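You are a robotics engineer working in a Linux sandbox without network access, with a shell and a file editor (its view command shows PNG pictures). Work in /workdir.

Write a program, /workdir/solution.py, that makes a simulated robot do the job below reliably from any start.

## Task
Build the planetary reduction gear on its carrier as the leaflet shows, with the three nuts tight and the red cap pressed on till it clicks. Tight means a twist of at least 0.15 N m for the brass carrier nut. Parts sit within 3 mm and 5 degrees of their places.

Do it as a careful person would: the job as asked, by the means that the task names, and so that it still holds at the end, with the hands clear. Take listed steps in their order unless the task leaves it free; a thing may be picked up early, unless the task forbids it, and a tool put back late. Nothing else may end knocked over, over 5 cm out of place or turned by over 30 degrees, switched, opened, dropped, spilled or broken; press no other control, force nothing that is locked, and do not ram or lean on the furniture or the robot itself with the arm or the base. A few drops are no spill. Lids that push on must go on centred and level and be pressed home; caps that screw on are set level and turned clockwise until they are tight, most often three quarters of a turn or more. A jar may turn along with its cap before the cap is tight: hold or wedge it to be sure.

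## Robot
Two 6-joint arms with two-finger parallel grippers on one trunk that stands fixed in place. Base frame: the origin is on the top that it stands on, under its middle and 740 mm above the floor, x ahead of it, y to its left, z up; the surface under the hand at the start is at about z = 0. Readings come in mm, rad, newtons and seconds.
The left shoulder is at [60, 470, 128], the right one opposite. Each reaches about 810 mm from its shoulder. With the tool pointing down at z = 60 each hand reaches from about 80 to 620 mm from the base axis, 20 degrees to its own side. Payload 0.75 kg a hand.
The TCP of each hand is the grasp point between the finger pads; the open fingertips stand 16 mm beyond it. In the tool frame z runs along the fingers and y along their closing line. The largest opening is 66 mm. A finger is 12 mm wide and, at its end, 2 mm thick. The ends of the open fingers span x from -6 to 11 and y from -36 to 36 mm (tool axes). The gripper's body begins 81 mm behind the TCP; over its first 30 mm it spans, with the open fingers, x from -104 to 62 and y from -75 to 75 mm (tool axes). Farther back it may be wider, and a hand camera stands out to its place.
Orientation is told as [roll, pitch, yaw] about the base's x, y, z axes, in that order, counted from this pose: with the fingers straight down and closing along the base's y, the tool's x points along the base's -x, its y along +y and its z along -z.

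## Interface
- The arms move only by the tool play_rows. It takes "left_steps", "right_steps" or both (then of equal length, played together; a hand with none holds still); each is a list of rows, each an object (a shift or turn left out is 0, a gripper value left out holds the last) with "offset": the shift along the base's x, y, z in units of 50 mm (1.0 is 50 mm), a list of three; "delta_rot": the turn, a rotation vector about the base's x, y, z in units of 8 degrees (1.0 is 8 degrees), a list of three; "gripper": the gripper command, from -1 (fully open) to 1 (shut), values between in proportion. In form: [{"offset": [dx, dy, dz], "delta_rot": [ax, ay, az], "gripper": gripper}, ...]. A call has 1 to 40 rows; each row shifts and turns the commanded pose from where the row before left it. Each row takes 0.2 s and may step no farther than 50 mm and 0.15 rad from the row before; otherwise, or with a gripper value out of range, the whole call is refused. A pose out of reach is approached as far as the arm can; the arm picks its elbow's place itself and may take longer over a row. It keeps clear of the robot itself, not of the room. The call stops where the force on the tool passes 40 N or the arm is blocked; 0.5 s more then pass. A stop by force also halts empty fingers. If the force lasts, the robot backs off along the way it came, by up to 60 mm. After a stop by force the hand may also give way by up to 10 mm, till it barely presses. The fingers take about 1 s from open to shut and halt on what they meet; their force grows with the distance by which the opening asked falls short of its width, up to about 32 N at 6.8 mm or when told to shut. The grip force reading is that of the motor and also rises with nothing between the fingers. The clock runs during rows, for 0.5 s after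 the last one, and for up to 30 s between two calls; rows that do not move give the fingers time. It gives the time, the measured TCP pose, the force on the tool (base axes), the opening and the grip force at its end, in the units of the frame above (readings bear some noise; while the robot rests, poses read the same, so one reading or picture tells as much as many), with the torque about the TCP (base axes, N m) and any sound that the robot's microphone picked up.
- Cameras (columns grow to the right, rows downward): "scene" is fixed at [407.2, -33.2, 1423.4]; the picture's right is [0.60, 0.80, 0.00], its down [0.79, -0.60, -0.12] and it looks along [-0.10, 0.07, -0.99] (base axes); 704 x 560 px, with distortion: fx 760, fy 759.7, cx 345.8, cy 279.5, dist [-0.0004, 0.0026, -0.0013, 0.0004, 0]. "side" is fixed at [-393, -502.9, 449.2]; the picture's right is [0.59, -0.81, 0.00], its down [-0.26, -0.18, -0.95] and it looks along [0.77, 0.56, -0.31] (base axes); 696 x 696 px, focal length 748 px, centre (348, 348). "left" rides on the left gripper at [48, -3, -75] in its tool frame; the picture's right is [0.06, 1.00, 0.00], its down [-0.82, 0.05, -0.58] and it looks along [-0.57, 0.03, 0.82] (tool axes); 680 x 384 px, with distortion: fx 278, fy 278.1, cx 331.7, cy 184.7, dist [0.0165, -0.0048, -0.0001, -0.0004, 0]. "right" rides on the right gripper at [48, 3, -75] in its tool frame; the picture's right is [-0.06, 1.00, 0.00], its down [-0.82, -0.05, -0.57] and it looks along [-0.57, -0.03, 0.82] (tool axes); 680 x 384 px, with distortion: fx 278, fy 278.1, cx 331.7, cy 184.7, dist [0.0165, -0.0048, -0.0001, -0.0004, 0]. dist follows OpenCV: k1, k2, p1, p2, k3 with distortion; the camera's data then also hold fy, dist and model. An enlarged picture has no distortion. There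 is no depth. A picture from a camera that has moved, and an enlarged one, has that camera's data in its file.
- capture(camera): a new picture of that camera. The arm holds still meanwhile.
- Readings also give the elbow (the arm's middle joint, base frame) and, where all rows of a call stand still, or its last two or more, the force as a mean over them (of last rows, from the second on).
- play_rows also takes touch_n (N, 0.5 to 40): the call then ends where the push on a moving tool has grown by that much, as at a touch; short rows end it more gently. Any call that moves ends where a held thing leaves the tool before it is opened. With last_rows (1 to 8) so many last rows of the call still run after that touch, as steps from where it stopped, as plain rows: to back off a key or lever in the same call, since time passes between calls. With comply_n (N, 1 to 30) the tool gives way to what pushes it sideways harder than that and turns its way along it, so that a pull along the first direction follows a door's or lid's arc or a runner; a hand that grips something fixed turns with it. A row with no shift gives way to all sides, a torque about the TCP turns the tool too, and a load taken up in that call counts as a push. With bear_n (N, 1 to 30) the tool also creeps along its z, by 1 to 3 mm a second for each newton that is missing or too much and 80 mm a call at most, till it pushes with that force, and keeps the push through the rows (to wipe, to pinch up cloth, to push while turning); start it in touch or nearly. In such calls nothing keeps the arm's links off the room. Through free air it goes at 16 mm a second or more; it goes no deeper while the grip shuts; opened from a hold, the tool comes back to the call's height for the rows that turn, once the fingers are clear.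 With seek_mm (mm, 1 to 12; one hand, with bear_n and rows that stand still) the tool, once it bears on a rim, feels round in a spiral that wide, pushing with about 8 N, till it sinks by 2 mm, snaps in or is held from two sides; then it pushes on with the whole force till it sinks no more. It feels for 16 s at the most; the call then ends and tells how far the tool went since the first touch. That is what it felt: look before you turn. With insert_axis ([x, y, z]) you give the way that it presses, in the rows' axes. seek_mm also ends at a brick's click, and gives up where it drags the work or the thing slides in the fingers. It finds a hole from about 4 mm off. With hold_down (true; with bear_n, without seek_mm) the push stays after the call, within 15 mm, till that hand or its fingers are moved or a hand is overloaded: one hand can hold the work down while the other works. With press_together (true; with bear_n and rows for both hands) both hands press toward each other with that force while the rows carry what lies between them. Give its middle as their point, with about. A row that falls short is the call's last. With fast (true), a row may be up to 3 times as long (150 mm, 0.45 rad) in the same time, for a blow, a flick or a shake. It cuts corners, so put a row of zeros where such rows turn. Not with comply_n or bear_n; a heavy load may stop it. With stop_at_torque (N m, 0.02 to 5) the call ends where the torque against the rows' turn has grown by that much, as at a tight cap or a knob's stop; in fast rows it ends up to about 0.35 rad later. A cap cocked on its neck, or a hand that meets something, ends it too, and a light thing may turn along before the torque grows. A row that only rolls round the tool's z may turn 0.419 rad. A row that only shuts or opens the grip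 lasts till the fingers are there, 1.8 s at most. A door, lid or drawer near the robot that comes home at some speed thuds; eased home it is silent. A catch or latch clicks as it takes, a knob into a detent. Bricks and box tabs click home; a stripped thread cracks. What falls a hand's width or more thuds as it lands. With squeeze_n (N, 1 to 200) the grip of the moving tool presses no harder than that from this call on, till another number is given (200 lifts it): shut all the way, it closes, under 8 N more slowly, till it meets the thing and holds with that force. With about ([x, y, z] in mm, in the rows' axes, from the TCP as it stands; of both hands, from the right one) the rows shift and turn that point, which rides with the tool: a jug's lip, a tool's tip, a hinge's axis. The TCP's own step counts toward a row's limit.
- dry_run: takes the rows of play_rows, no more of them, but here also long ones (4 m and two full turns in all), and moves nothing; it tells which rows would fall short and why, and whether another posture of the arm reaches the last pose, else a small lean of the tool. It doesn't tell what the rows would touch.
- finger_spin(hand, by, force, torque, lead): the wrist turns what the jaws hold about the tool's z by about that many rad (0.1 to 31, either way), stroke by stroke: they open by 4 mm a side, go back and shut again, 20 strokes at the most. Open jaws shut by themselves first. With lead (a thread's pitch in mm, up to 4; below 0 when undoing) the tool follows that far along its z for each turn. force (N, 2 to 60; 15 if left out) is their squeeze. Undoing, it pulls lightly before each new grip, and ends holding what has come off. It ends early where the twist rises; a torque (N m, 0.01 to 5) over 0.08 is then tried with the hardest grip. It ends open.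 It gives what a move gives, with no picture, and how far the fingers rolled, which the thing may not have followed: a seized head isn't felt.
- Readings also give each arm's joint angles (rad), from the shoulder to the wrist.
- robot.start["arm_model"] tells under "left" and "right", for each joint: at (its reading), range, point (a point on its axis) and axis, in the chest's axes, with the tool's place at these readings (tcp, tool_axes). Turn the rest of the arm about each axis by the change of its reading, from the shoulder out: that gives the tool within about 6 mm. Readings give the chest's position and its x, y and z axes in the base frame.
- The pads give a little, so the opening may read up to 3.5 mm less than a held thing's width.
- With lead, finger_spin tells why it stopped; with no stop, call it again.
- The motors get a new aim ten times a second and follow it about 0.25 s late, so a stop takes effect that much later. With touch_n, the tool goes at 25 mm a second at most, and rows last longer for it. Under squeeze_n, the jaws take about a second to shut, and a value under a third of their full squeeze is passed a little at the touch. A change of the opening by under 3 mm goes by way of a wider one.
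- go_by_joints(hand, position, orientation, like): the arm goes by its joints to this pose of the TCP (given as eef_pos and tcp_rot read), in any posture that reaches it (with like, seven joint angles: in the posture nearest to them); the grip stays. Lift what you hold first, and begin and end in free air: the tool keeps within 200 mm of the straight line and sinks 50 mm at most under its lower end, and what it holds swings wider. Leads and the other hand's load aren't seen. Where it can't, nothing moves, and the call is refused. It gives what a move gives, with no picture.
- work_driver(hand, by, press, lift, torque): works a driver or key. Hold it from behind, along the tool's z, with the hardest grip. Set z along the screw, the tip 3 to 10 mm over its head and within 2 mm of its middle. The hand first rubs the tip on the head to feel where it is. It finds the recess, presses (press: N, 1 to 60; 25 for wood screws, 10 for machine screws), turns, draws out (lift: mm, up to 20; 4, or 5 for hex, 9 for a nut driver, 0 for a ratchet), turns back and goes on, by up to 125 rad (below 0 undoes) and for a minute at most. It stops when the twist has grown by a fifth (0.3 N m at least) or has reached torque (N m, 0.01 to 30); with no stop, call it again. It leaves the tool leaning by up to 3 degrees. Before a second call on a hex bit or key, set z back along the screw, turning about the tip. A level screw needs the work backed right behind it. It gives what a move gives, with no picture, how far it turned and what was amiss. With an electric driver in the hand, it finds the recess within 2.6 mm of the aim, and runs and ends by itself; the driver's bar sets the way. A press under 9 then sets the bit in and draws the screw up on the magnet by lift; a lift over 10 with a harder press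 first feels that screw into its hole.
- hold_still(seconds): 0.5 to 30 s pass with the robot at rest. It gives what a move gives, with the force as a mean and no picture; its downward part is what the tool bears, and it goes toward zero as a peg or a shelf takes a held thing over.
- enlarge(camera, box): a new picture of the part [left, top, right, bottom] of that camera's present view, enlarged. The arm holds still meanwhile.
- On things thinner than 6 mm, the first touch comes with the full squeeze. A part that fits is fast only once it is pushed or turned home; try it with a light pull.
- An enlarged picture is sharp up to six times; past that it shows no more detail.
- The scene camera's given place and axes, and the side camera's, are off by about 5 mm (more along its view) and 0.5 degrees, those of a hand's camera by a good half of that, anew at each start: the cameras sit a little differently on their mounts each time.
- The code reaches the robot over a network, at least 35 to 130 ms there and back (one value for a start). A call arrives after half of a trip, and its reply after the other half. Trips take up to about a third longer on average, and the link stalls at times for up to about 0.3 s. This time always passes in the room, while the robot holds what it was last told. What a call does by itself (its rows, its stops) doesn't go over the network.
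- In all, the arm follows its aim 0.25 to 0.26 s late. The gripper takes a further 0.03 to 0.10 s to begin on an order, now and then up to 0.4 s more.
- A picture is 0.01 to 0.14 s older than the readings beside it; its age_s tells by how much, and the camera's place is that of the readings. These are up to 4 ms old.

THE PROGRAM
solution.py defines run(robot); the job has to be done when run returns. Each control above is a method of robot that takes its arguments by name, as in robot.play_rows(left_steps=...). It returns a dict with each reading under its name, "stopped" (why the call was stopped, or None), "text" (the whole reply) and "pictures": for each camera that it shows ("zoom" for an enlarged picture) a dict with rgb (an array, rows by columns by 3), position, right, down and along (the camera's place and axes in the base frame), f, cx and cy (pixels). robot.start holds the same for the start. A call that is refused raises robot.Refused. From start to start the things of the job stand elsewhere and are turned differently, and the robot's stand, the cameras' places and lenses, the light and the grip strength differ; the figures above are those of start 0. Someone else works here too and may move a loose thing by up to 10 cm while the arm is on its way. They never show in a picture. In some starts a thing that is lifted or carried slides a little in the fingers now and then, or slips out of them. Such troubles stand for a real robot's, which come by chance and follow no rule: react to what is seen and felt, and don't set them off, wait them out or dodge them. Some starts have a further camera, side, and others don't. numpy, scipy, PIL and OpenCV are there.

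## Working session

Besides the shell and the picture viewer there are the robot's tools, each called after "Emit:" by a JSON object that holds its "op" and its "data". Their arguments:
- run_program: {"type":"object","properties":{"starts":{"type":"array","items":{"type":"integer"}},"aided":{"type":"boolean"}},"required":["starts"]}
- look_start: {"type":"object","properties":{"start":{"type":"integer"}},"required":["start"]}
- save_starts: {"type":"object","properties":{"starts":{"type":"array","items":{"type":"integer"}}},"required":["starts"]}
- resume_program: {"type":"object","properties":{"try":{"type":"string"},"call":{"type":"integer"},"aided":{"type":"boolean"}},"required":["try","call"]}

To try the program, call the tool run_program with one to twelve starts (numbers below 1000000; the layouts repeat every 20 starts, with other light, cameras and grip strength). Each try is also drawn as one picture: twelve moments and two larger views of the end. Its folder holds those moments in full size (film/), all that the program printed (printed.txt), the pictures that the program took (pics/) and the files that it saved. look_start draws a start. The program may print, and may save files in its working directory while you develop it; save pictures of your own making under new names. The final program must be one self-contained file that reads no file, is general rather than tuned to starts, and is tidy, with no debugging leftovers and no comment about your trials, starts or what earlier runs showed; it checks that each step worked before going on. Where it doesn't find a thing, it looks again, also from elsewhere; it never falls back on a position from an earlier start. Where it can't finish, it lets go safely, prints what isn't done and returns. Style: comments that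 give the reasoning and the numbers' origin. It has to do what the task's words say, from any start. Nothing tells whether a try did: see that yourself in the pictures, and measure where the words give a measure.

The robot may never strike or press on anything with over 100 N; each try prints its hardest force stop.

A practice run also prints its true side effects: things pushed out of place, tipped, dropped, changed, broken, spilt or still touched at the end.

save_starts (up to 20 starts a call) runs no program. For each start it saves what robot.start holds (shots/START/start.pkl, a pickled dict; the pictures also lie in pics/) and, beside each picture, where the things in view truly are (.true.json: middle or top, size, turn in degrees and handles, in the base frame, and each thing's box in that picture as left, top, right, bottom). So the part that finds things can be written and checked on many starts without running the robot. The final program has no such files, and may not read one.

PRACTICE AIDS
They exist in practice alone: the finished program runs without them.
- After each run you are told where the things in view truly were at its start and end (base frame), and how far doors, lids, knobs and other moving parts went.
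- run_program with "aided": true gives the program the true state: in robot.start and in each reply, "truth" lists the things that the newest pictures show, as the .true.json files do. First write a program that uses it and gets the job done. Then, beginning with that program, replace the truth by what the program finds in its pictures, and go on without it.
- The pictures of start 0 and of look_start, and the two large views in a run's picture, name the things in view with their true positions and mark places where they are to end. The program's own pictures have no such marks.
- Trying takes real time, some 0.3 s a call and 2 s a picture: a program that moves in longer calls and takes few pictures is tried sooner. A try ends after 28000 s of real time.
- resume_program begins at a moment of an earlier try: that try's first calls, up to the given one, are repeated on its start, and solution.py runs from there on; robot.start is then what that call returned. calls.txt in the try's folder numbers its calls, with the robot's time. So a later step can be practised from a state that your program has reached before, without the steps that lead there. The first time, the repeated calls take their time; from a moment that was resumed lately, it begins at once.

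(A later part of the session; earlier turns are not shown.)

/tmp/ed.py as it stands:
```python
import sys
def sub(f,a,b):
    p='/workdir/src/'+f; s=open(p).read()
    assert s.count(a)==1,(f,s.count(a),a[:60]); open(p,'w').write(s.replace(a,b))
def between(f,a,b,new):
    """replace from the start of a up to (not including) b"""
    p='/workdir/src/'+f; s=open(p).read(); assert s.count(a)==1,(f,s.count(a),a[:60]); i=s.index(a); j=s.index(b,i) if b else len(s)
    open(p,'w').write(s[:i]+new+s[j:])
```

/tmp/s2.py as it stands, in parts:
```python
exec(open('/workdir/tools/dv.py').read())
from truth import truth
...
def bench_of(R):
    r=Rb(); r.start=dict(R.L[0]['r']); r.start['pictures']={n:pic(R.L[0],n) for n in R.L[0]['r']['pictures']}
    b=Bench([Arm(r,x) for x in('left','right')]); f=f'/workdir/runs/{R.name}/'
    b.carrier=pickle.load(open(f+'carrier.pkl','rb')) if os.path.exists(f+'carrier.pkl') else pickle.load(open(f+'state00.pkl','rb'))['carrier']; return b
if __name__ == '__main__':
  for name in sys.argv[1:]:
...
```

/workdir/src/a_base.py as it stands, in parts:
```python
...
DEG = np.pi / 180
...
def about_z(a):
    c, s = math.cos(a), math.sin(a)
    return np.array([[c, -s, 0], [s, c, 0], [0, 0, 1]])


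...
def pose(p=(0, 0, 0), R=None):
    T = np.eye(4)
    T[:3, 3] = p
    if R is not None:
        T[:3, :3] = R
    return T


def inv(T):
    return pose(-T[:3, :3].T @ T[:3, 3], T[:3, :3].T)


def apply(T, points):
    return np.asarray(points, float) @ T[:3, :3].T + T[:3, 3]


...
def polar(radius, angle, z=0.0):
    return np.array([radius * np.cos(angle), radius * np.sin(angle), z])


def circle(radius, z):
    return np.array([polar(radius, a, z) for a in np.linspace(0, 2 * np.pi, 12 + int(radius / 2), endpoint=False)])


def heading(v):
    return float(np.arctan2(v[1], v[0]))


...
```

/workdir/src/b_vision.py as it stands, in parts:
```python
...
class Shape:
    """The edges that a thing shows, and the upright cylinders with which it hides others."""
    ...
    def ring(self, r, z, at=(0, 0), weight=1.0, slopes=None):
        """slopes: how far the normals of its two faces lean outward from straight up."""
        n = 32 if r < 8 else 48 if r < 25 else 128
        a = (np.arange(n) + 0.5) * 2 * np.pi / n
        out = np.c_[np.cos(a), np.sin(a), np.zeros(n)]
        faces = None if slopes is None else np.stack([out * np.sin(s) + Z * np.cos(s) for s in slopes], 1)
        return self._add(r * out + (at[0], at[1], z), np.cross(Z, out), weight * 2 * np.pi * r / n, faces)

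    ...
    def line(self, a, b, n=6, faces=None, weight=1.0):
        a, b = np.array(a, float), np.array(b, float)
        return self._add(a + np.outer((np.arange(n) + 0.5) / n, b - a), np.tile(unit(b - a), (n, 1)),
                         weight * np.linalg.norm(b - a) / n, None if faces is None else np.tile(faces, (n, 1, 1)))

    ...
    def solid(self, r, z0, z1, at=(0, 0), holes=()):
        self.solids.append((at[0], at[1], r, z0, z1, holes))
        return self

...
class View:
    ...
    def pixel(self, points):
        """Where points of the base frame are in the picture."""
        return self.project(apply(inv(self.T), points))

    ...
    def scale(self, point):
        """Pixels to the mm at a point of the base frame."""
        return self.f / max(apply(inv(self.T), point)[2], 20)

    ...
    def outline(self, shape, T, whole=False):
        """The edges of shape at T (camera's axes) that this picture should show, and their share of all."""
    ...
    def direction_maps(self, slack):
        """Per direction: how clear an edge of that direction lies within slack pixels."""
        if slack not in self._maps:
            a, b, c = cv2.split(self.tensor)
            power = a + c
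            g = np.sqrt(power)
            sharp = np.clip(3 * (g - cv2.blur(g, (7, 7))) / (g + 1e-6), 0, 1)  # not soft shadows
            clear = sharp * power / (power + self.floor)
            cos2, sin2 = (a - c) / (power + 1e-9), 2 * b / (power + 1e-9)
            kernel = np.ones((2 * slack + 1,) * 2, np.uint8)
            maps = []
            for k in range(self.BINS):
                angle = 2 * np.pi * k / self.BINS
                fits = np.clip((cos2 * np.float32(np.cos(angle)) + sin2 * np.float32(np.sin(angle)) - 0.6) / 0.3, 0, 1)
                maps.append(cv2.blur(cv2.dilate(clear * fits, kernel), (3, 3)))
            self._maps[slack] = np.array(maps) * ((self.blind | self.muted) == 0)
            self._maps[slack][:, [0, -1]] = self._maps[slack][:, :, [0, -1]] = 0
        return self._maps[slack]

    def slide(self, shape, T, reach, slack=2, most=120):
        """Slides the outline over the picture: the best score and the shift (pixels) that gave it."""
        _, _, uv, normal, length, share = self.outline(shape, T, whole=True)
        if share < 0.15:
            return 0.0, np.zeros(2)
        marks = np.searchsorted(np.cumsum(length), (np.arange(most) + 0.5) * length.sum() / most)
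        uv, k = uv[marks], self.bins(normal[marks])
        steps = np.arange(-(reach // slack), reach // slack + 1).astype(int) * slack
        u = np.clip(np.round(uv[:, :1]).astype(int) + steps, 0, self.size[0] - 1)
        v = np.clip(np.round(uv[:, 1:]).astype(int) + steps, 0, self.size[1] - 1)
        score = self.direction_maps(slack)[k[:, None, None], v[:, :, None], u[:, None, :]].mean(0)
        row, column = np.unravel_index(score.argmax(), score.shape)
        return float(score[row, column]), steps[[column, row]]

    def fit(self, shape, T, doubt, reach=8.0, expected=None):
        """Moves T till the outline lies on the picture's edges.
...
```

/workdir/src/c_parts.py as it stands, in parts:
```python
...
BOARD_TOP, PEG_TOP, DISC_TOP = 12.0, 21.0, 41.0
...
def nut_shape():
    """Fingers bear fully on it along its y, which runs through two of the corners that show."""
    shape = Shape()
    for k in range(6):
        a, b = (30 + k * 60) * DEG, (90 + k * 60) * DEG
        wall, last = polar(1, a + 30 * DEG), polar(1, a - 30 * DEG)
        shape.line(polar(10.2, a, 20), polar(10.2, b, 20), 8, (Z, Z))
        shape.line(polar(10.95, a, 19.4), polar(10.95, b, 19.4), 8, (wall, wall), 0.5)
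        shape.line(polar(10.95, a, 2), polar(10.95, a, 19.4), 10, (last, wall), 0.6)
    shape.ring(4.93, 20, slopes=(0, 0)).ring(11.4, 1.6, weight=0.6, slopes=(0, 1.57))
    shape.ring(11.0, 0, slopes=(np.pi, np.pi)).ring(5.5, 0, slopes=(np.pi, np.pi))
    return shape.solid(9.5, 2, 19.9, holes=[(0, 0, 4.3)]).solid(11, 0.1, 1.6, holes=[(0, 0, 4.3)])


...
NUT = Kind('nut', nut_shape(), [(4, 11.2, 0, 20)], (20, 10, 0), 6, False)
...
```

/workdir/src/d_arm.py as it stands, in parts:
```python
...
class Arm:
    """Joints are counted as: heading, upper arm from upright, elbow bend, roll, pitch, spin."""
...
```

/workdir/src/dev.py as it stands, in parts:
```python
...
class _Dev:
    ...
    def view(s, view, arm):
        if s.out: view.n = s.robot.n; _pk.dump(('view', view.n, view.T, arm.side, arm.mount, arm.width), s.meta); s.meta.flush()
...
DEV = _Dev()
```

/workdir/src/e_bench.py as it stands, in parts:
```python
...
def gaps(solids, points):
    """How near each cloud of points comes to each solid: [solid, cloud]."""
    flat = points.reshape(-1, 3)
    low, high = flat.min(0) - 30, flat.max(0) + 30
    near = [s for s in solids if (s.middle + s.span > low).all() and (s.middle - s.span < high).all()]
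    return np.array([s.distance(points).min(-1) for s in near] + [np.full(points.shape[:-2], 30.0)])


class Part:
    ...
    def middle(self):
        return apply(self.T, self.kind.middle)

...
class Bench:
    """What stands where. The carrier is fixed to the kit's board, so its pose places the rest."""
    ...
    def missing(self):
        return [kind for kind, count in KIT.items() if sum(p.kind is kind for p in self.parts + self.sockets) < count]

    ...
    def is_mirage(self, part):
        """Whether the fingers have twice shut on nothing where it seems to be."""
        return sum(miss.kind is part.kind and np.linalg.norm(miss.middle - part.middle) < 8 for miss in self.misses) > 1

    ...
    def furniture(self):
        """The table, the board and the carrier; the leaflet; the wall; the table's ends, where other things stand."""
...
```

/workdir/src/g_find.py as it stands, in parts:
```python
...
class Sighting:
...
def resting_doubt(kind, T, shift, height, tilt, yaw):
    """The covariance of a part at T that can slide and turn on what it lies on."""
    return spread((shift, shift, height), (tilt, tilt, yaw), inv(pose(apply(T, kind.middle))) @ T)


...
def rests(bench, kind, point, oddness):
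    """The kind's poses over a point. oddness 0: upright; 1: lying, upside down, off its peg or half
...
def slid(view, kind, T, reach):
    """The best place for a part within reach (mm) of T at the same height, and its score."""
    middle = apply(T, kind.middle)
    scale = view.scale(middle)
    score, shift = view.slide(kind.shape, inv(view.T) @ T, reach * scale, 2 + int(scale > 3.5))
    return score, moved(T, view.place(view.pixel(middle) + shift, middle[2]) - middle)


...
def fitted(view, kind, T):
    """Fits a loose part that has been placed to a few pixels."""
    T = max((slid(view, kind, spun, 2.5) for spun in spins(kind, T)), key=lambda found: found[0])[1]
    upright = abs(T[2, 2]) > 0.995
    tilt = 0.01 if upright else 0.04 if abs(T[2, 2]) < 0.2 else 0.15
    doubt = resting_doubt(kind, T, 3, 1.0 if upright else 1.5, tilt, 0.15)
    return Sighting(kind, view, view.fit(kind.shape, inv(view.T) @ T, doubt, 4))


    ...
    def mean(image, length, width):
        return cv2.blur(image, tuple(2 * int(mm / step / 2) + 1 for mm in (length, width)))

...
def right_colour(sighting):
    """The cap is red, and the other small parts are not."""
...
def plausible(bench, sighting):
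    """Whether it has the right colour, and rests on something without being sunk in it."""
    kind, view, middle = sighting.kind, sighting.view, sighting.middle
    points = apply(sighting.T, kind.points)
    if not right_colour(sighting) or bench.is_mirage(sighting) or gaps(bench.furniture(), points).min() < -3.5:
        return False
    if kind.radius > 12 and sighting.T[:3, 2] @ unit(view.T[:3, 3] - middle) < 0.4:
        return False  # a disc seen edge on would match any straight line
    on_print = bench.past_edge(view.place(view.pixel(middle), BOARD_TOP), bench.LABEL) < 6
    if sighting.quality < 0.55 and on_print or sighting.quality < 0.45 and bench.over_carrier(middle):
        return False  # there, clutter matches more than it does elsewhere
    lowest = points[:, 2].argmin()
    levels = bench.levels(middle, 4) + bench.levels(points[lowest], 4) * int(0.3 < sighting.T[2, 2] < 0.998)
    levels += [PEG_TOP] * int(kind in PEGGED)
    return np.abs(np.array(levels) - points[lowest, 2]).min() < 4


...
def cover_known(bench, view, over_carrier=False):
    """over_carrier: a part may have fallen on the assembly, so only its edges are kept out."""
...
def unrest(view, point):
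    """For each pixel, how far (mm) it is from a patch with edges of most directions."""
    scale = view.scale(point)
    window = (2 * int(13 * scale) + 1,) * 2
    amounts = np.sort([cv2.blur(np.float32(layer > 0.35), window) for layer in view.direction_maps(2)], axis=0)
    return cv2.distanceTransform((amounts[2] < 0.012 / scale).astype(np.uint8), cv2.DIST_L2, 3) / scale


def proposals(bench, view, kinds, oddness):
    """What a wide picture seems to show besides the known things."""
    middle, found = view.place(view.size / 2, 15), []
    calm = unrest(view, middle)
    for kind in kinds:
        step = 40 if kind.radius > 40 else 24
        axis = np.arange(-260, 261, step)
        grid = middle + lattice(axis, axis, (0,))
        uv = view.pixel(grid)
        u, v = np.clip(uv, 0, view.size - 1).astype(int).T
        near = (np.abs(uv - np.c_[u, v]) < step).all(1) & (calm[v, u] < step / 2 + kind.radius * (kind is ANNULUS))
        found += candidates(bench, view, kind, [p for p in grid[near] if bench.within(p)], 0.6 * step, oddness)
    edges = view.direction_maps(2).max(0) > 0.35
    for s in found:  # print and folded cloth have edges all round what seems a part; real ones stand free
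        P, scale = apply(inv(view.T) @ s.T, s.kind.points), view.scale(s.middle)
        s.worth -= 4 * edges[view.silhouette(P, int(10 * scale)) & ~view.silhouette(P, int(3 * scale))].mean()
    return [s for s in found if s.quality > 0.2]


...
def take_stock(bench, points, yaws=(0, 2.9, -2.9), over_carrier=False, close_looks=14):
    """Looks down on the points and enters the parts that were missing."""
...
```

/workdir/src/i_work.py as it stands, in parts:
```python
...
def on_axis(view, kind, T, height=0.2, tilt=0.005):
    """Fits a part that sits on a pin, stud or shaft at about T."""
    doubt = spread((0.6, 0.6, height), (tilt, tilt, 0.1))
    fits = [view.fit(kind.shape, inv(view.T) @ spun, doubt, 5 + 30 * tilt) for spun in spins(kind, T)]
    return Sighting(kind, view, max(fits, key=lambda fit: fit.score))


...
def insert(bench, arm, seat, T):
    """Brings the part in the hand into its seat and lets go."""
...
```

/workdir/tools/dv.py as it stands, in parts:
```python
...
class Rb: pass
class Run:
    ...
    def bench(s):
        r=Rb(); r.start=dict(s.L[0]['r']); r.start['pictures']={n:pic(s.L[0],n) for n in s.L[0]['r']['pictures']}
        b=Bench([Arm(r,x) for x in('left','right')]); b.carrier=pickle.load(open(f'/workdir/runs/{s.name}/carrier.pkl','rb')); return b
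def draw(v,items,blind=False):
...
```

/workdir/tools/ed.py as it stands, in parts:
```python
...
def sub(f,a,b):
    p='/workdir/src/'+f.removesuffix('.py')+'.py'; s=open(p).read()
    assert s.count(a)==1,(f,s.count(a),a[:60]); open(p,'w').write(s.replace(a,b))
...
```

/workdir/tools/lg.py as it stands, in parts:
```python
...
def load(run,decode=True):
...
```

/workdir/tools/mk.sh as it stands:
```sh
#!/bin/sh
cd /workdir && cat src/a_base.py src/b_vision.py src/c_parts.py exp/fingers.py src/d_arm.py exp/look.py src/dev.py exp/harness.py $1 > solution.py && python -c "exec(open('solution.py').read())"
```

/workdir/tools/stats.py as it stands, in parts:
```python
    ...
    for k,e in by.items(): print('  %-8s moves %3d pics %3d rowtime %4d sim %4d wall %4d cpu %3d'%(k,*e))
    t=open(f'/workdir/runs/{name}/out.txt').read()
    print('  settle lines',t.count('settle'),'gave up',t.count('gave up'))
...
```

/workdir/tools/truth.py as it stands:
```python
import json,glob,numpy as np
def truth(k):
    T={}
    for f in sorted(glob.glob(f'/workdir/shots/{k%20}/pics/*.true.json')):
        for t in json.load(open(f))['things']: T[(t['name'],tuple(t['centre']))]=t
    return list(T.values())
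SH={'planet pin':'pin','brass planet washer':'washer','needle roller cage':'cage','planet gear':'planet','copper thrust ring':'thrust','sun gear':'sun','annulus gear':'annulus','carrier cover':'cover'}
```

View /workdir/runs/016_start31/film.png

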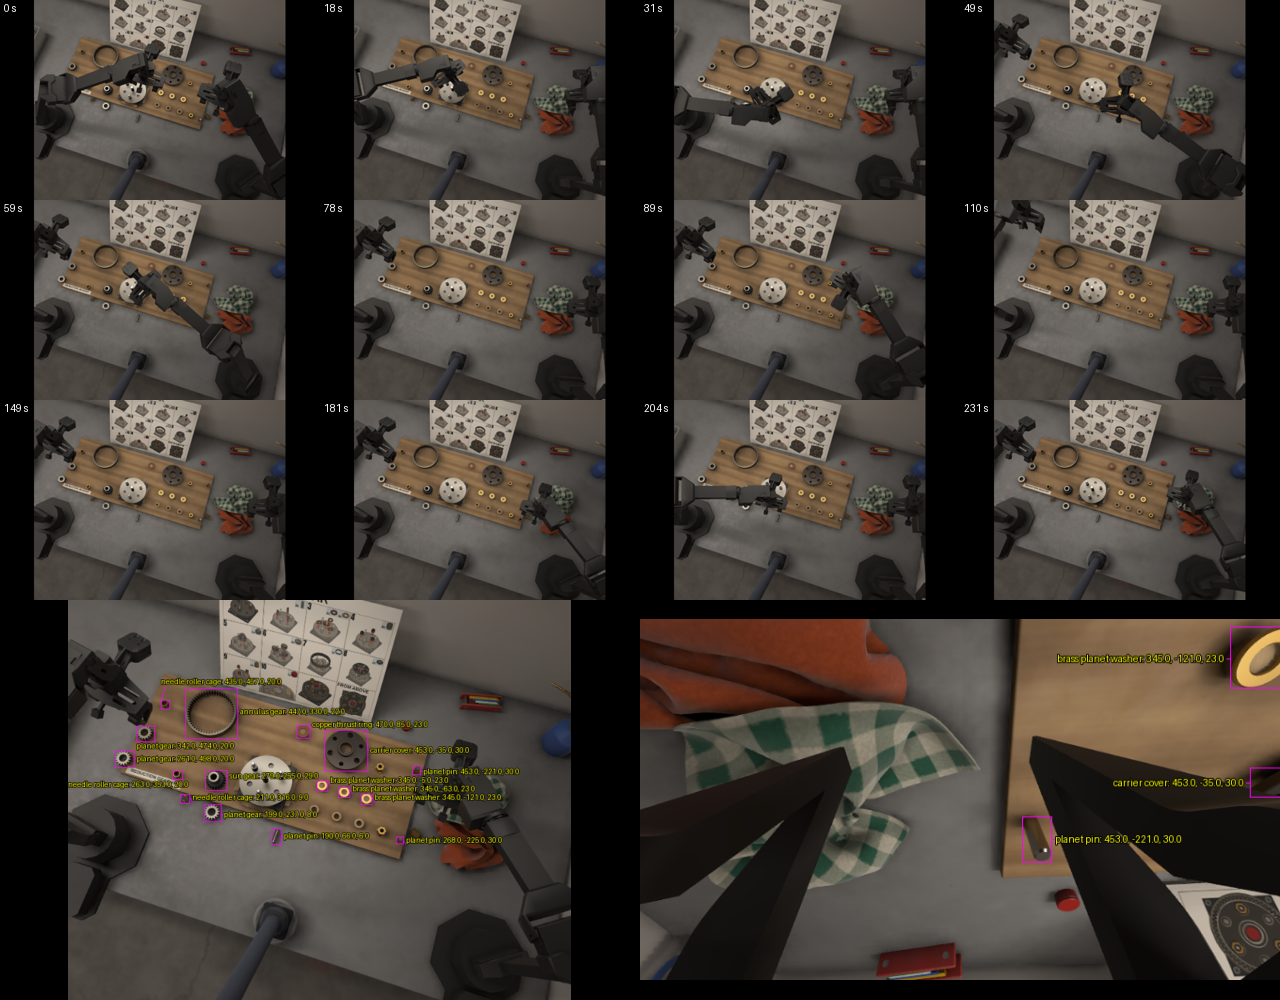

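```bash
cd /workdir; ls runs/016_start31/film | head -20; python -c "
import cv2,glob
f=sorted(glob.glob('runs/016_start31/film/*'))
im=cv2.imread(f[7]); print(im.shape)
cv2.imwrite('view/a.png',cv2.resize(im[60:420,20:620],None,fx=2.6,fy=2.6,interpolation=cv2.INTER_CUBIC))"
```

```text
00_0s.png
01_18s.png
02_31s.png
03_49s.png
04_59s.png
05_78s.png
06_89s.png
07_110s.png
08_149s.png
09_181s.png
10_204s.png
11_231s.png
(400, 640, 3)
```

View /workdir/view/a.png

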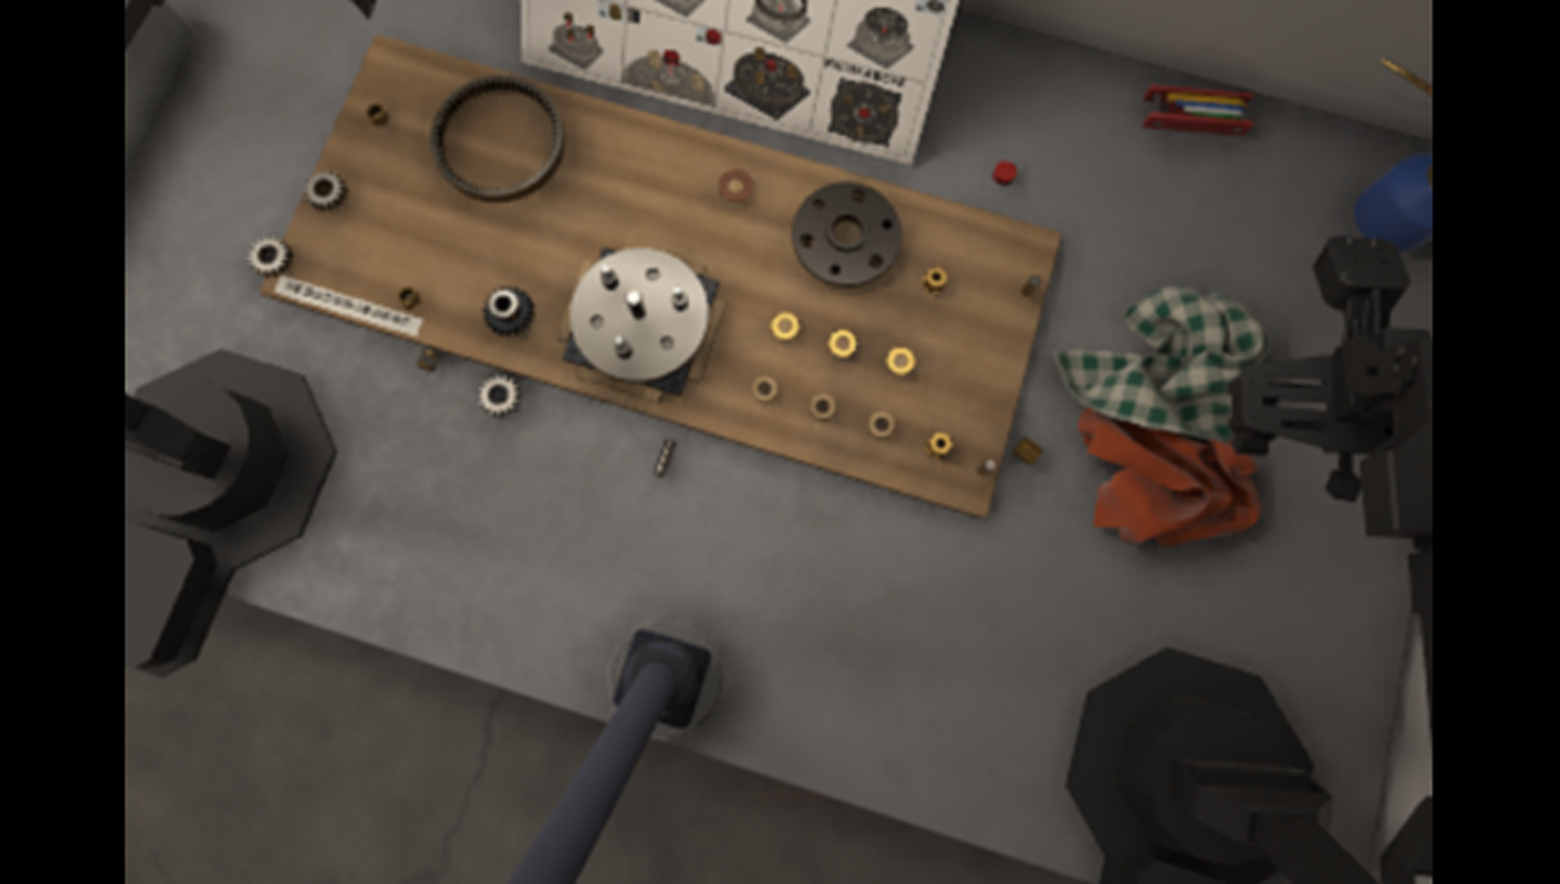

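```bash
cd /workdir; sed -n '/^96 enter/,/^102 identify/p' runs/016_start31/out.txt | cut -c1-170; cat > /tmp/a1.py <<'E'
exec(open('/tmp/s2.py').read().split("if __name__")[0])
R=Run('016_start31'); b=bench_of(R); p=np.array([292,-262,10.]); imgs=[]
for n in R.meta:
    if n<44: continue
    v=R.view(n); uv=v.pixel(p)
    if (uv>10).all() and (uv<v.size-10).all() and apply(inv(v.T),p)[2]>0:
        print(n,uv,v.scale(p),v.blind[int(uv[1]),int(uv[0])]); h=int(35*v.scale(p))
        c=cv2.getRectSubPix(v.rgb,(2*h,2*h),tuple(map(float,uv))); c=cv2.resize(c,(400,400),interpolation=cv2.INTER_CUBIC); cv2.putText(c,str(n),(4,16),0,.55,(255,255,0),1); imgs.append(c)
while len(imgs)%4: imgs.append(imgs[0]*0)
cv2.imwrite('view/a.png',np.vstack([np.hstack(imgs[i:i+4]) for i in range(0,len(imgs),4)])[...,::-1])
E
python /tmp/a1.py
```

```text
96 enter v96 pin [191.4  64.6   3.7] t89 q0.54 s0.70 w3.2
96 doubtful v61 nut [ 300.9 -262.8    9.5] t94 q0.48 s0.56 w2.1
99 identify v99 cage [ 299.3 -265.9   12.5] t91 q0.40 s0.53 w2.0 | pin [ 296.9 -270.8    4.4] t87 q0.21 s0.35 w-0.4
99 doubtful v50 nut [338.7  44.6  22.5] t90 q0.27 s0.53 w0.2
102 identify v102 pin [332.5  48.9  18.9] t89 q0.13 s0.24 w-1.4 | nut [352.5  43.7  22.5] t91 q0.08 s0.14 w-2.0
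59 [528.16 369.54] 1.8545647562974408 1
61 [491.3  169.62] 1.9950009792700154 0
93 [166.37 284.13] 5.189156696235057 0
99 [342.03 141.21] 5.728682701790872 0
```

View /workdir/view/a.png

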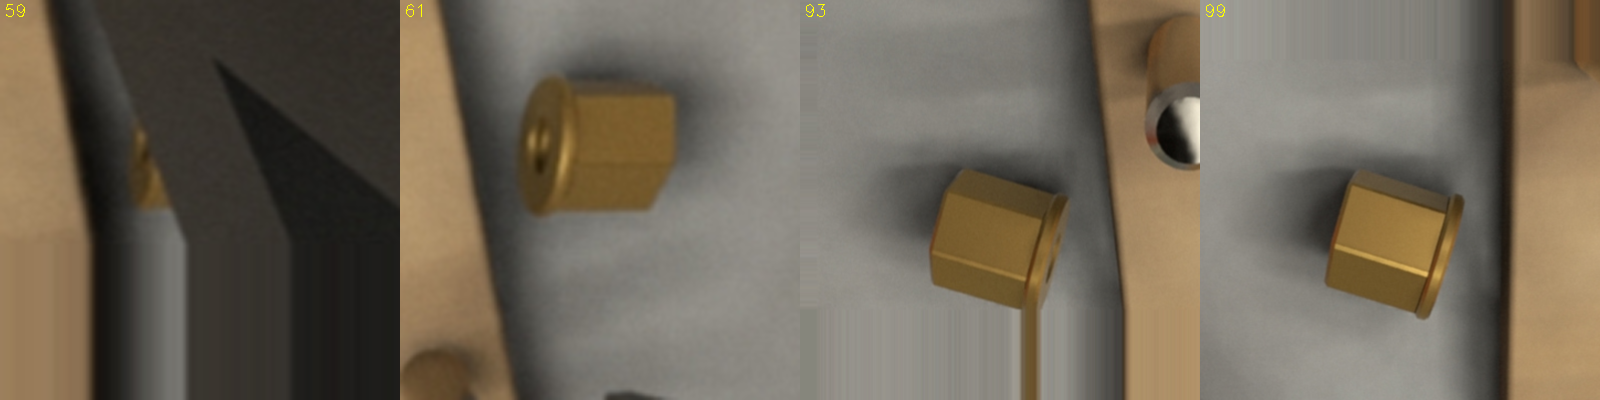

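```bash
cd /workdir; cat > /tmp/a2.py <<'E'
exec(open('/tmp/s2.py').read().split("if __name__")[0])
R=Run('016_start31'); b=bench_of(R); p=np.array([300.9,-262.8,9.5]); imgs=[]
for n in (99,61):
    v=R.view(n); cover_known(b,v)
    sc=sorted((slid(v,NUT,T,12) for T in rests(b,NUT,p,1)),key=lambda t:-t[0])
    for s,T in sc[:6]:
        f=fitted(v,NUT,T); print(n,'%.2f'%s,apply(T,NUT.middle),int(heading(T[:,2])/DEG),T[2,2].round(2),'-> q%.2f s%.2f'%(f.quality,f.score),f.middle,int(heading(f.T[:,2])/DEG),f.share,plausible(b,f))
        im=draw(v,[(NUT.shape,f.T,'')],True); h=int(25*v.scale(p)); imgs.append(cv2.resize(cv2.getRectSubPix(im,(2*h,2*h),tuple(map(float,v.pixel(p)))),(330,330)))
cv2.imwrite('view/a.png',np.vstack([np.hstack(imgs[i:i+6]) for i in range(0,len(imgs),6)])[...,::-1])
E
python /tmp/a2.py
```

```text
99 0.87 [ 299.18 -264.33   10.4 ] -105 -0.09 -> q0.60 s0.68 [ 300.04 -264.24    7.84] -109 1.0 False
99 0.69 [ 299.18 -264.33   10.4 ] -120 -0.09 -> q0.61 s0.68 [ 300.03 -264.2     7.92] -109 1.0 False
99 0.63 [ 299.72 -264.36   10.4 ] 165 -0.09 -> q0.23 s0.34 [ 300.78 -265.08    6.07] 160 1.0 False
99 0.60 [ 299.18 -264.33   10.4 ] 75 -0.09 -> q0.44 s0.55 [ 300.23 -264.01    7.51] 69 1.0 False
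99 0.57 [ 300.26 -264.39   10.4 ] -90 -0.09 -> q0.21 s0.22 [ 299.74 -264.32   10.38] -98 1.0 True
99 0.53 [ 298.58 -265.37   10.4 ] 59 -0.09 -> q0.36 s0.43 [ 299.99 -264.99    7.03] 67 1.0 False
61 0.76 [ 301.85 -262.93   10.4 ] -105 -0.09 -> q0.48 s0.55 [ 300.94 -262.81    9.46] -108 1.0 True
61 0.66 [ 300.97 -265.73   10.4 ] 75 -0.09 -> q0.33 s0.38 [ 300.45 -264.36    9.34] 72 1.0 True
61 0.56 [ 300.31 -264.67   10.4 ] -14 -0.09 -> q0.26 s0.35 [ 301.24 -264.65   10.17] -14 1.0 True
61 0.55 [ 299.94 -262.67   10.4 ] -120 -0.09 -> q0.48 s0.55 [ 300.94 -262.84    9.38] -108 1.0 True
61 0.50 [ 299.65 -263.61   10.4 ] 59 -0.09 -> q0.33 s0.39 [ 300.42 -264.35    9.26] 72 1.0 True
61 0.48 [ 300.97 -265.73   10.4 ] 90 -0.09 -> q0.35 s0.52 [ 299.84 -266.69    9.37] 77 1.0 False
```

View /workdir/view/a.png

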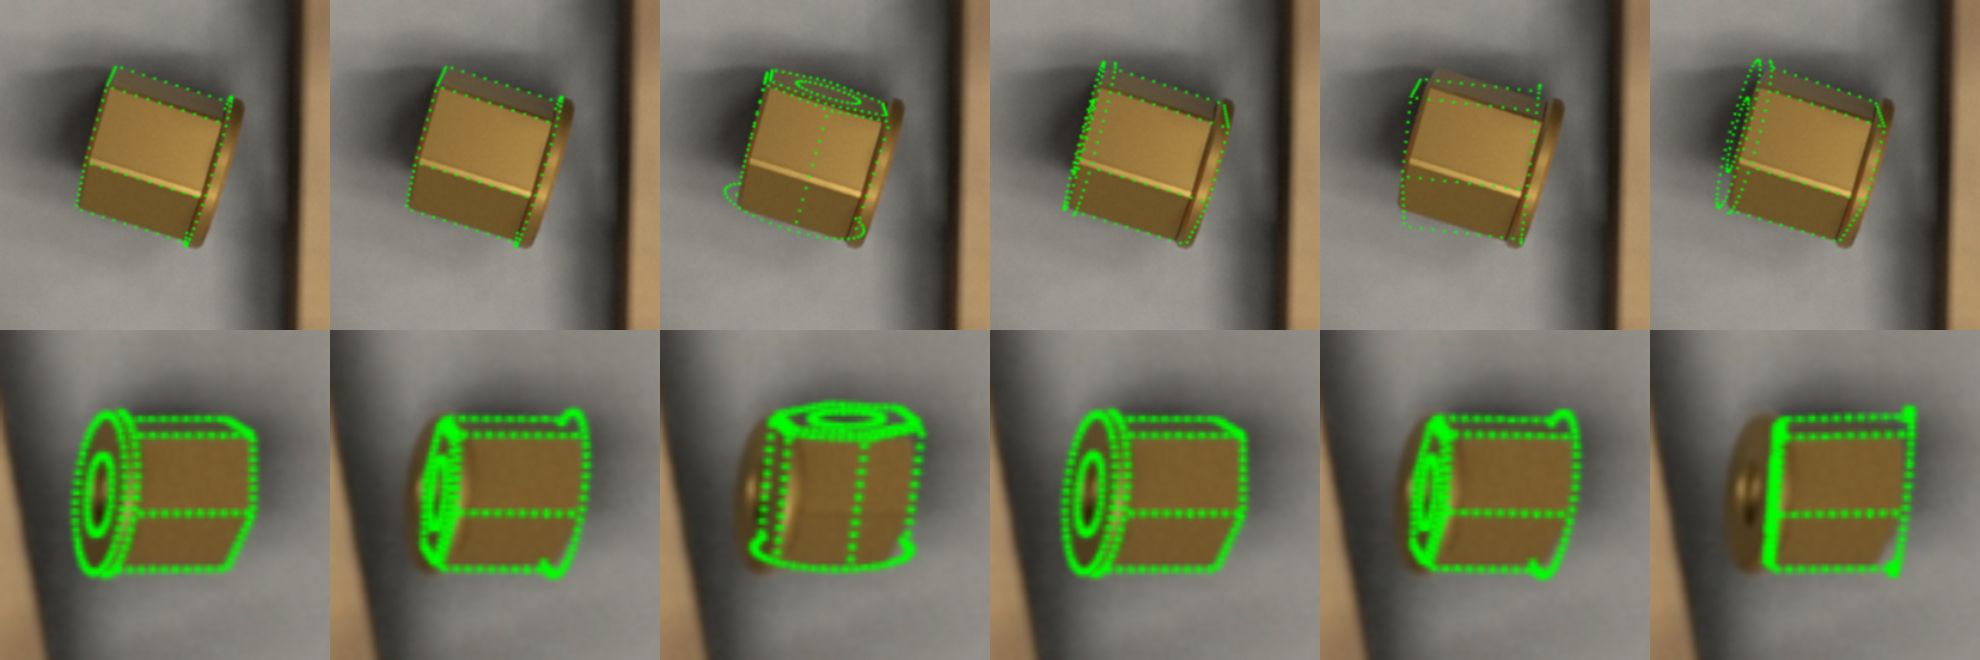

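```bash
cd /workdir; grep -h "enter.*nut.* t[89]" runs/01[356]*/out.txt | head; grep -l "enter.*nut.* t[89]" runs/01[356]*/out.txt; cat > /tmp/a3.py <<'E'
exec(open('/tmp/s2.py').read().split("if __name__")[0])
R=Run('016_start31'); b=bench_of(R); p=np.array([300.9,-262.8,9.5]); imgs=[]
def nut2(c=10.8,rf=11.9,z0=0.5,z1=1.9):
    shape = Shape()
    for k in range(6):
        a, b = (30 + k * 60) * DEG, (90 + k * 60) * DEG
        wall, last = polar(1, a + 30 * DEG), polar(1, a - 30 * DEG)
        shape.line(polar(10.2, a, 20), polar(10.2, b, 20), 8, (Z, Z))
        shape.line(polar(10.95, a, 19.4), polar(10.95, b, 19.4), 8, (wall, wall), 0.5)
        shape.line(polar(c, a, 3), polar(c, a, 19.4), 10, (last, wall), 0.6)
    shape.ring(4.93, 20, slopes=(0, 0)).ring(rf, z1, weight=0.6, slopes=(0, 1.57))
    shape.ring(rf-.6, 0, slopes=(2.2, np.pi)).ring(5.5, 0, slopes=(np.pi, np.pi))
    return shape.solid(9.5, 2, 19.9, holes=[(0, 0, 4.3)]).solid(11, 0.1, 1.6, holes=[(0, 0, 4.3)])
S=nut2()
for n in (99,93,61):
    v=R.view(n); cover_known(b,v)
    s,T=max((slid(v,NUT,T,12) for T in rests(b,NUT,p,1)),key=lambda t:t[0])
    f=v.fit(S,inv(v.T)@T,resting_doubt(NUT,T,3,.1,.04,.15),4); T=v.T@f.T; print(n,f.score,f.quality,apply(T,NUT.middle),T[:3,2],T[:3,0])
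    k=800/(32*v.scale(p)); c=v.pixel(apply(T,NUT.middle)); M=np.array([[k,0,400-k*c[0]],[0,k,400-k*c[1]]])
    im=cv2.warpAffine(v.rgb,M,(800,800),flags=cv2.INTER_CUBIC)
    for q in v.outline(S,f.T,True)[2]: cv2.circle(im,tuple((M@np.r_[q,1]).round().astype(int)),2,(0,255,0),-1)
    imgs.append(im[:,70:730])
cv2.imwrite('view/a.png',np.hstack(imgs)[...,::-1])
E
python /tmp/a3.py
```

```text
94 enter v94 nut [ 495.  -261.5   10.4] t95 q0.47 s0.50 w2.6
98 enter v98 nut [ 489.6 -246.1   10.9] t95 q0.53 s0.56 w3.3
103 enter v103 nut [ 143.6 -182.1    9. ] t86 q0.45 s0.48 w2.3
runs/015_start12/out.txt
runs/016_start27/out.txt
runs/016_start36/out.txt
99 0.704170725962221 0.5578234993279554 [ 299.31 -264.06   10.39] [-0.33 -0.94 -0.08] [ 0.46 -0.09 -0.88]
93 0.6616877434073324 0.5928503852530551 [ 299.66 -263.35   10.39] [-0.33 -0.94 -0.09] [ 0.47 -0.07 -0.88]
61 0.5329222723180451 0.46805535474170007 [ 301.32 -262.72   10.4 ] [-0.32 -0.95 -0.06] [ 0.48 -0.11 -0.87]
```

View /workdir/view/a.png

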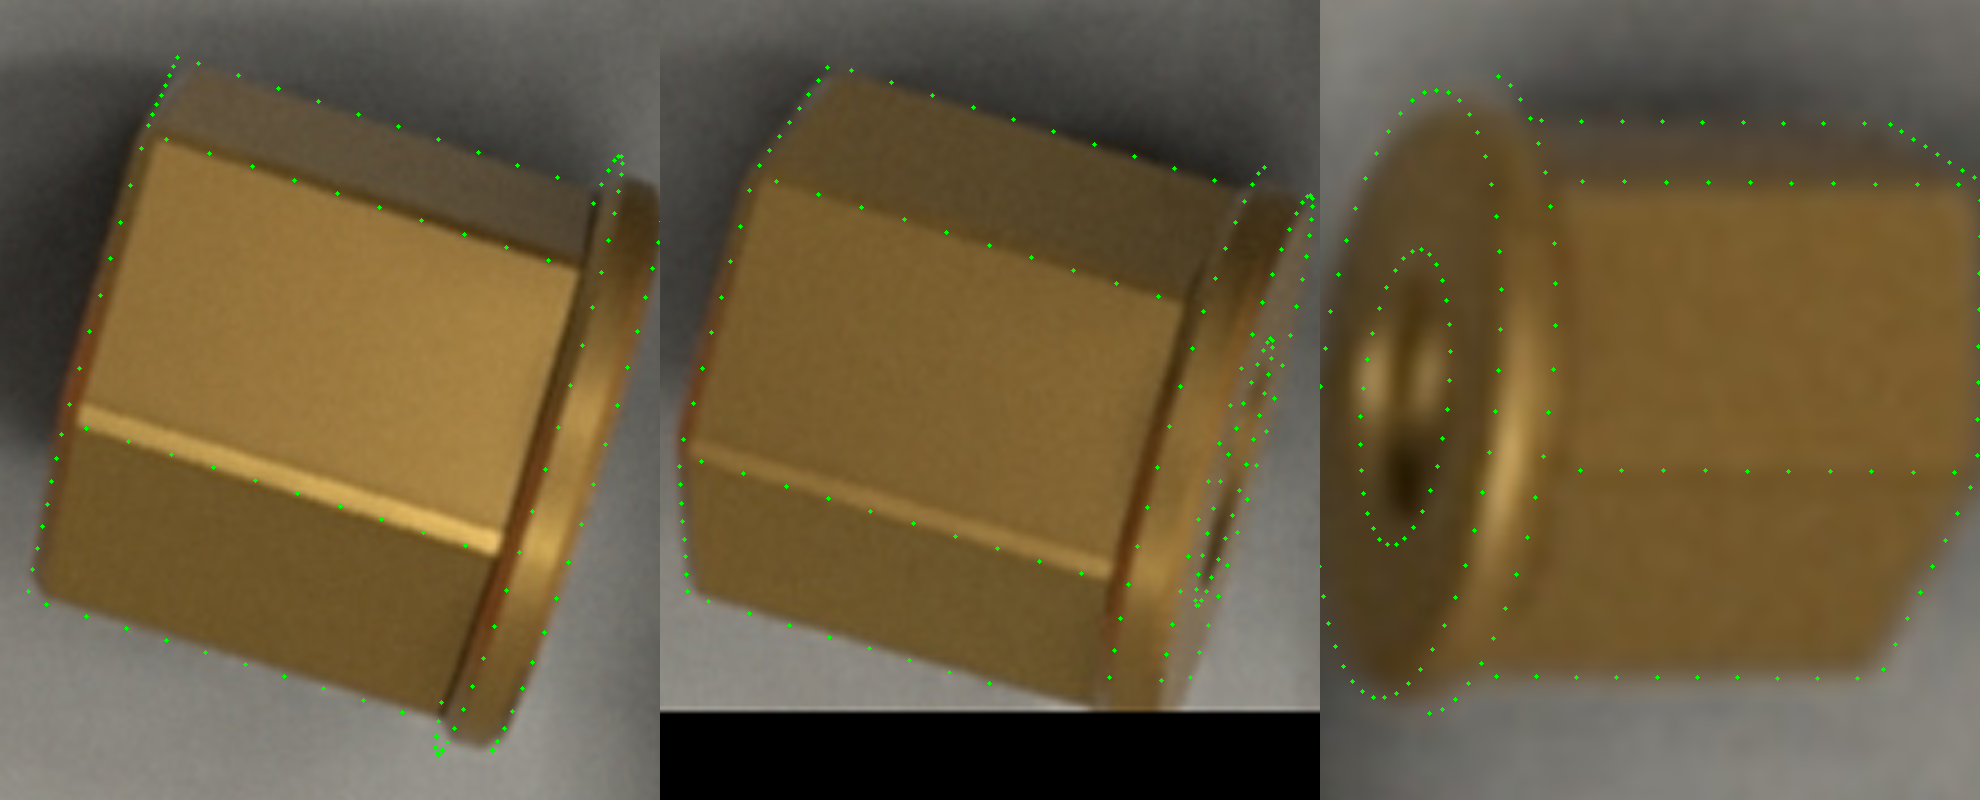

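```bash
cd /workdir; cat tools/ed.py; cat > /tmp/e1.py <<'E'
import sys; sys.path.insert(0,'/workdir/tools')
from ed import *
sub('c_parts','shape.line(polar(10.95, a, 2), polar(10.95, a, 19.4), 10, (last, wall), 0.6)','shape.line(polar(10.7, a, 2.5), polar(10.7, a, 19.4), 10, (last, wall), 0.6)')
sub('c_parts','shape.ring(11.0, 0, slopes=(np.pi, np.pi))','shape.ring(10.9, -0.2, slopes=(1.9, np.pi))')
sub('g_find','''    upright = abs(T[2, 2]) > 0.995
    tilt = 0.01 if upright else 0.04 if abs(T[2, 2]) < 0.2 else 0.15
    doubt = resting_doubt(kind, T, 3, 1.0 if upright else 1.5, tilt, 0.15)
''','''    height, tilt = (1.0, 0.01) if abs(T[2, 2]) > 0.995 else (0.7, 0.04) if abs(T[2, 2]) < 0.2 else (1.5, 0.15)
    doubt = resting_doubt(kind, T, 3, height, tilt, 0.15)
''')
sub('g_find','''    if not right_colour(sighting) or bench.is_mirage(sighting) or gaps(bench.furniture(), points).min() < -3.5:
''','''    if kind is NUT:  # it lies on a flat, well within its corners
        points = points + 1.5 * (1 - abs(sighting.T[2, 2])) * Z
    if not right_colour(sighting) or bench.is_mirage(sighting) or gaps(bench.furniture(), points).min() < -3.5:
''')
sub('b_vision','''"""Per direction: how clear an edge of that direction lies within slack pixels."""''','''"""Per direction: how clear (0 to 255) an edge of that direction lies within slack pixels."""''')
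sub('b_vision','maps.append(cv2.blur(cv2.dilate(clear * fits, kernel), (3, 3)))','maps.append(cv2.blur(cv2.dilate(np.uint8(255 * clear * fits + 0.5), kernel), (3, 3)))')
sub('b_vision','u[:, None, :]].mean(0)','u[:, None, :]].sum(0, np.uint16) / (255 * most)')
sub('g_find','np.float32(layer > 0.35)','np.float32(layer > 90)')
sub('g_find','view.direction_maps(2).max(0) > 0.35','view.direction_maps(2).max(0) > 90')
E
python /tmp/e1.py; grep -n "direction_maps\|_maps" src/*.py
cat > /tmp/t1.py <<'E'
# offline replay of the survey: take_stock on the recorded wide views, close looks matched by nearest recorded view
exec(open('/tmp/s2.py').read().split("if __name__")[0])
import resource
for name in sys.argv[1:]:
    R=Run(name); f=f'/workdir/runs/{name}/'
    src=name if os.path.exists(f+'state00.pkl') else None
    r=Rb(); r.start=dict(R.L[0]['r']); r.start['pictures']={n:pic(R.L[0],n) for n in R.L[0]['r']['pictures']}
    b=Bench([Arm(r,x) for x in('left','right')])
    if src: st=pickle.load(open(f+'state00.pkl','rb')); b.carrier=st['carrier']; b.leaflet,b.leaflet_width=st['leaflet']
    else:
        l=[x for x in open(f+'out.txt') if ' errors ' in x][0].replace('[',' ').replace(']',' ').split(); b.carrier=pose([float(x) for x in l[-4:-1]],about_z(float(l[-1])*DEG))
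    first=[int(x.split()[0]) for x in open(f+'out.txt') if ' enter ' in x][0]; leaf=[int(x.split()[0]) for x in open(f+'out.txt') if ' leaflet ' in x][-1]
    wide=[n for n in R.meta if leaf<n<=first]; close=[n for n in R.meta if n>first and 'survey' in R.by[n]['tag']]; it=iter(wide); t=time.time(); looks=[]
    def go_and_look(bench,point,distance,size,yaws=None):
        if size==185:
            n=next(it,None); return n and R.view(n)
        looks.append(point)
        for n in close:
            T=R.meta[n][0]; P=apply(inv(T),point); p=R.by[n]['r']['pictures']['zoom']; uv=np.array([p['cx'],p['cy']])+p['f']*P[:2]/P[2]
            if P[2]>0 and np.linalg.norm(uv-(340,192))<70: return R.view(n)
    DEV.loud=int(os.environ.get('LOUD',0))
    take_stock(b,[0]*len(wide)); print(name,'%.0f s'%(time.time()-t),'looks',len(looks),'missing',[k.name for k in b.missing()],'MB',resource.getrusage(0).ru_maxrss//1024,[(p.kind.name,p.middle.round(1).tolist()) for p in b.parts if p.T[2,2]<.5],flush=True)
E
python /tmp/t1.py 016_start28 016_start31 016_start27 & python /tmp/t1.py 016_start36 016_start39 016_start21; wait
```

```text
import sys
def sub(f,a,b):
    p='/workdir/src/'+f.removesuffix('.py')+'.py'; s=open(p).read()
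    assert s.count(a)==1,(f,s.count(a),a[:60]); open(p,'w').write(s.replace(a,b))
def between(f,a,b,new):
    """replace from the start of a up to (not including) b"""
    p='/workdir/src/'+f.removesuffix('.py')+'.py'; s=open(p).read(); assert s.count(a)==1,(f,s.count(a),a[:60]); i=s.index(a); j=s.index(b,i) if b else len(s)
    open(p,'w').write(s[:i]+new+s[j:])
src/b_vision.py:154:        self._maps = {}
src/b_vision.py:161:        self.tensor, self._maps = np.where(within[..., None], self.tensor, outlines * self.floor / floor), {}
src/b_vision.py:187:        for maps in self._maps.values():
src/b_vision.py:197:        for maps in self._maps.values():
src/b_vision.py:237:    def direction_maps(self, slack):
src/b_vision.py:239:        if slack not in self._maps:
src/b_vision.py:252:            self._maps[slack] = np.array(maps) * ((self.blind | self.muted) == 0)
src/b_vision.py:253:            self._maps[slack][:, [0, -1]] = self._maps[slack][:, :, [0, -1]] = 0
src/b_vision.py:254:        return self._maps[slack]
src/b_vision.py:266:        score = self.direction_maps(slack)[k[:, None, None], v[:, :, None], u[:, None, :]].sum(0, np.uint16) / (255 * most)
src/g_find.py:242:    amounts = np.sort([cv2.blur(np.float32(layer > 90), window) for layer in view.direction_maps(2)], axis=0)
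src/g_find.py:258:    edges = view.direction_maps(2).max(0) > 90
016_start28 40 s looks 2 missing ['washer'] MB 275 []
016_start36 151 s looks 9 missing [] MB 287 [('nut', [142.3, -182.1, 11.2])]
016_start31 131 s looks 5 missing [] MB 290 [('cage', [213.1, 314.0, 8.0]), ('pin', [191.3, 64.6, 4.1]), ('nut', [299.3, -264.0, 10.4])]
016_start39 85 s looks 6 missing [] MB 291 [('pin', [207.9, -36.2, 5.7])]
016_start27 120 s looks 6 missing [] MB 290 [('nut', [489.7, -246.2, 11.1])]
016_start21 88 s looks 5 missing [] MB 291 [('pin', [480.4, -308.7, 5.2])]
```

```bash
cd /workdir; cat > /tmp/a4.py <<'E'
exec(open('/tmp/s2.py').read().split("if __name__")[0])
for name in ('015_start3','015_start2','015_start12'):
    R=Run(name)
    for l in open(f'runs/{name}/out.txt'):
        if '  nut v' in l:
            n=int(l.split()[2][1:]); v=R.view(n); name_,T,txt=R.marks[n][0]; T=v.T@T
            s=on_axis(v,NUT,T,1,0.01); s2=on_axis(v,NUT,pose((*T[:2,3],DISC_TOP+float(l.split()[-1])),T[:3,:3]),1,0.01)
            print(l.strip(),'| new %.2f %.2f'%(s2.score,s2.T[2,3]-DISC_TOP))
E
python /tmp/a4.py | head -40
```

```text
562   nut v562 0.75 [20.39 35.02 28.92] 28.8 | new 0.73 29.04
568   nut v568 0.63 [20.32 34.94 28.54] 28.5 | new 0.61 28.67
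635   nut v635 0.64 [-40.57  -0.    29.16] 28.81 | new 0.62 29.32
641   nut v641 0.71 [-40.5   -0.42  28.6 ] 28.5 | new 0.69 28.74
721   nut v721 0.73 [ 20.25 -35.35  28.74] 28.78 | new 0.71 28.84
727   nut v727 0.66 [ 20.38 -35.49  28.62] 28.5 | new 0.64 28.78
505   nut v505 0.71 [20.31 34.68 28.61] 28.78 | new 0.69 28.71
512   nut v512 0.56 [20.58 34.85 28.56] 28.5 | new 0.55 28.65
578   nut v578 0.52 [-40.49  -0.14  28.92] 28.78 | new 0.51 29.14
584   nut v584 0.66 [-40.43  -0.65  28.42] 28.5 | new 0.65 28.47
653   nut v653 0.63 [ 20.27 -35.53  28.56] 28.75 | new 0.61 28.66
660   nut v660 0.56 [ 20.43 -35.5   28.63] 28.5 | new 0.55 28.75
501   nut v501 0.65 [19.71 34.61 29.07] 28.75 | new 0.63 29.16
507   nut v507 0.7 [20.02 34.48 28.4 ] 28.5 | new 0.68 28.50
557   nut v557 0.52 [-40.63  -0.22  29.81] 28.78 | new 0.50 29.97
569   nut v569 0.74 [-40.47  -0.34  28.71] 29.42 | new 0.73 28.82
646   nut v646 0.57 [ 20.29 -35.5   29.14] 28.72 | new 0.58 29.38
653   nut v653 0.65 [ 20.35 -35.6   28.76] 28.5 | new 0.63 28.90
```

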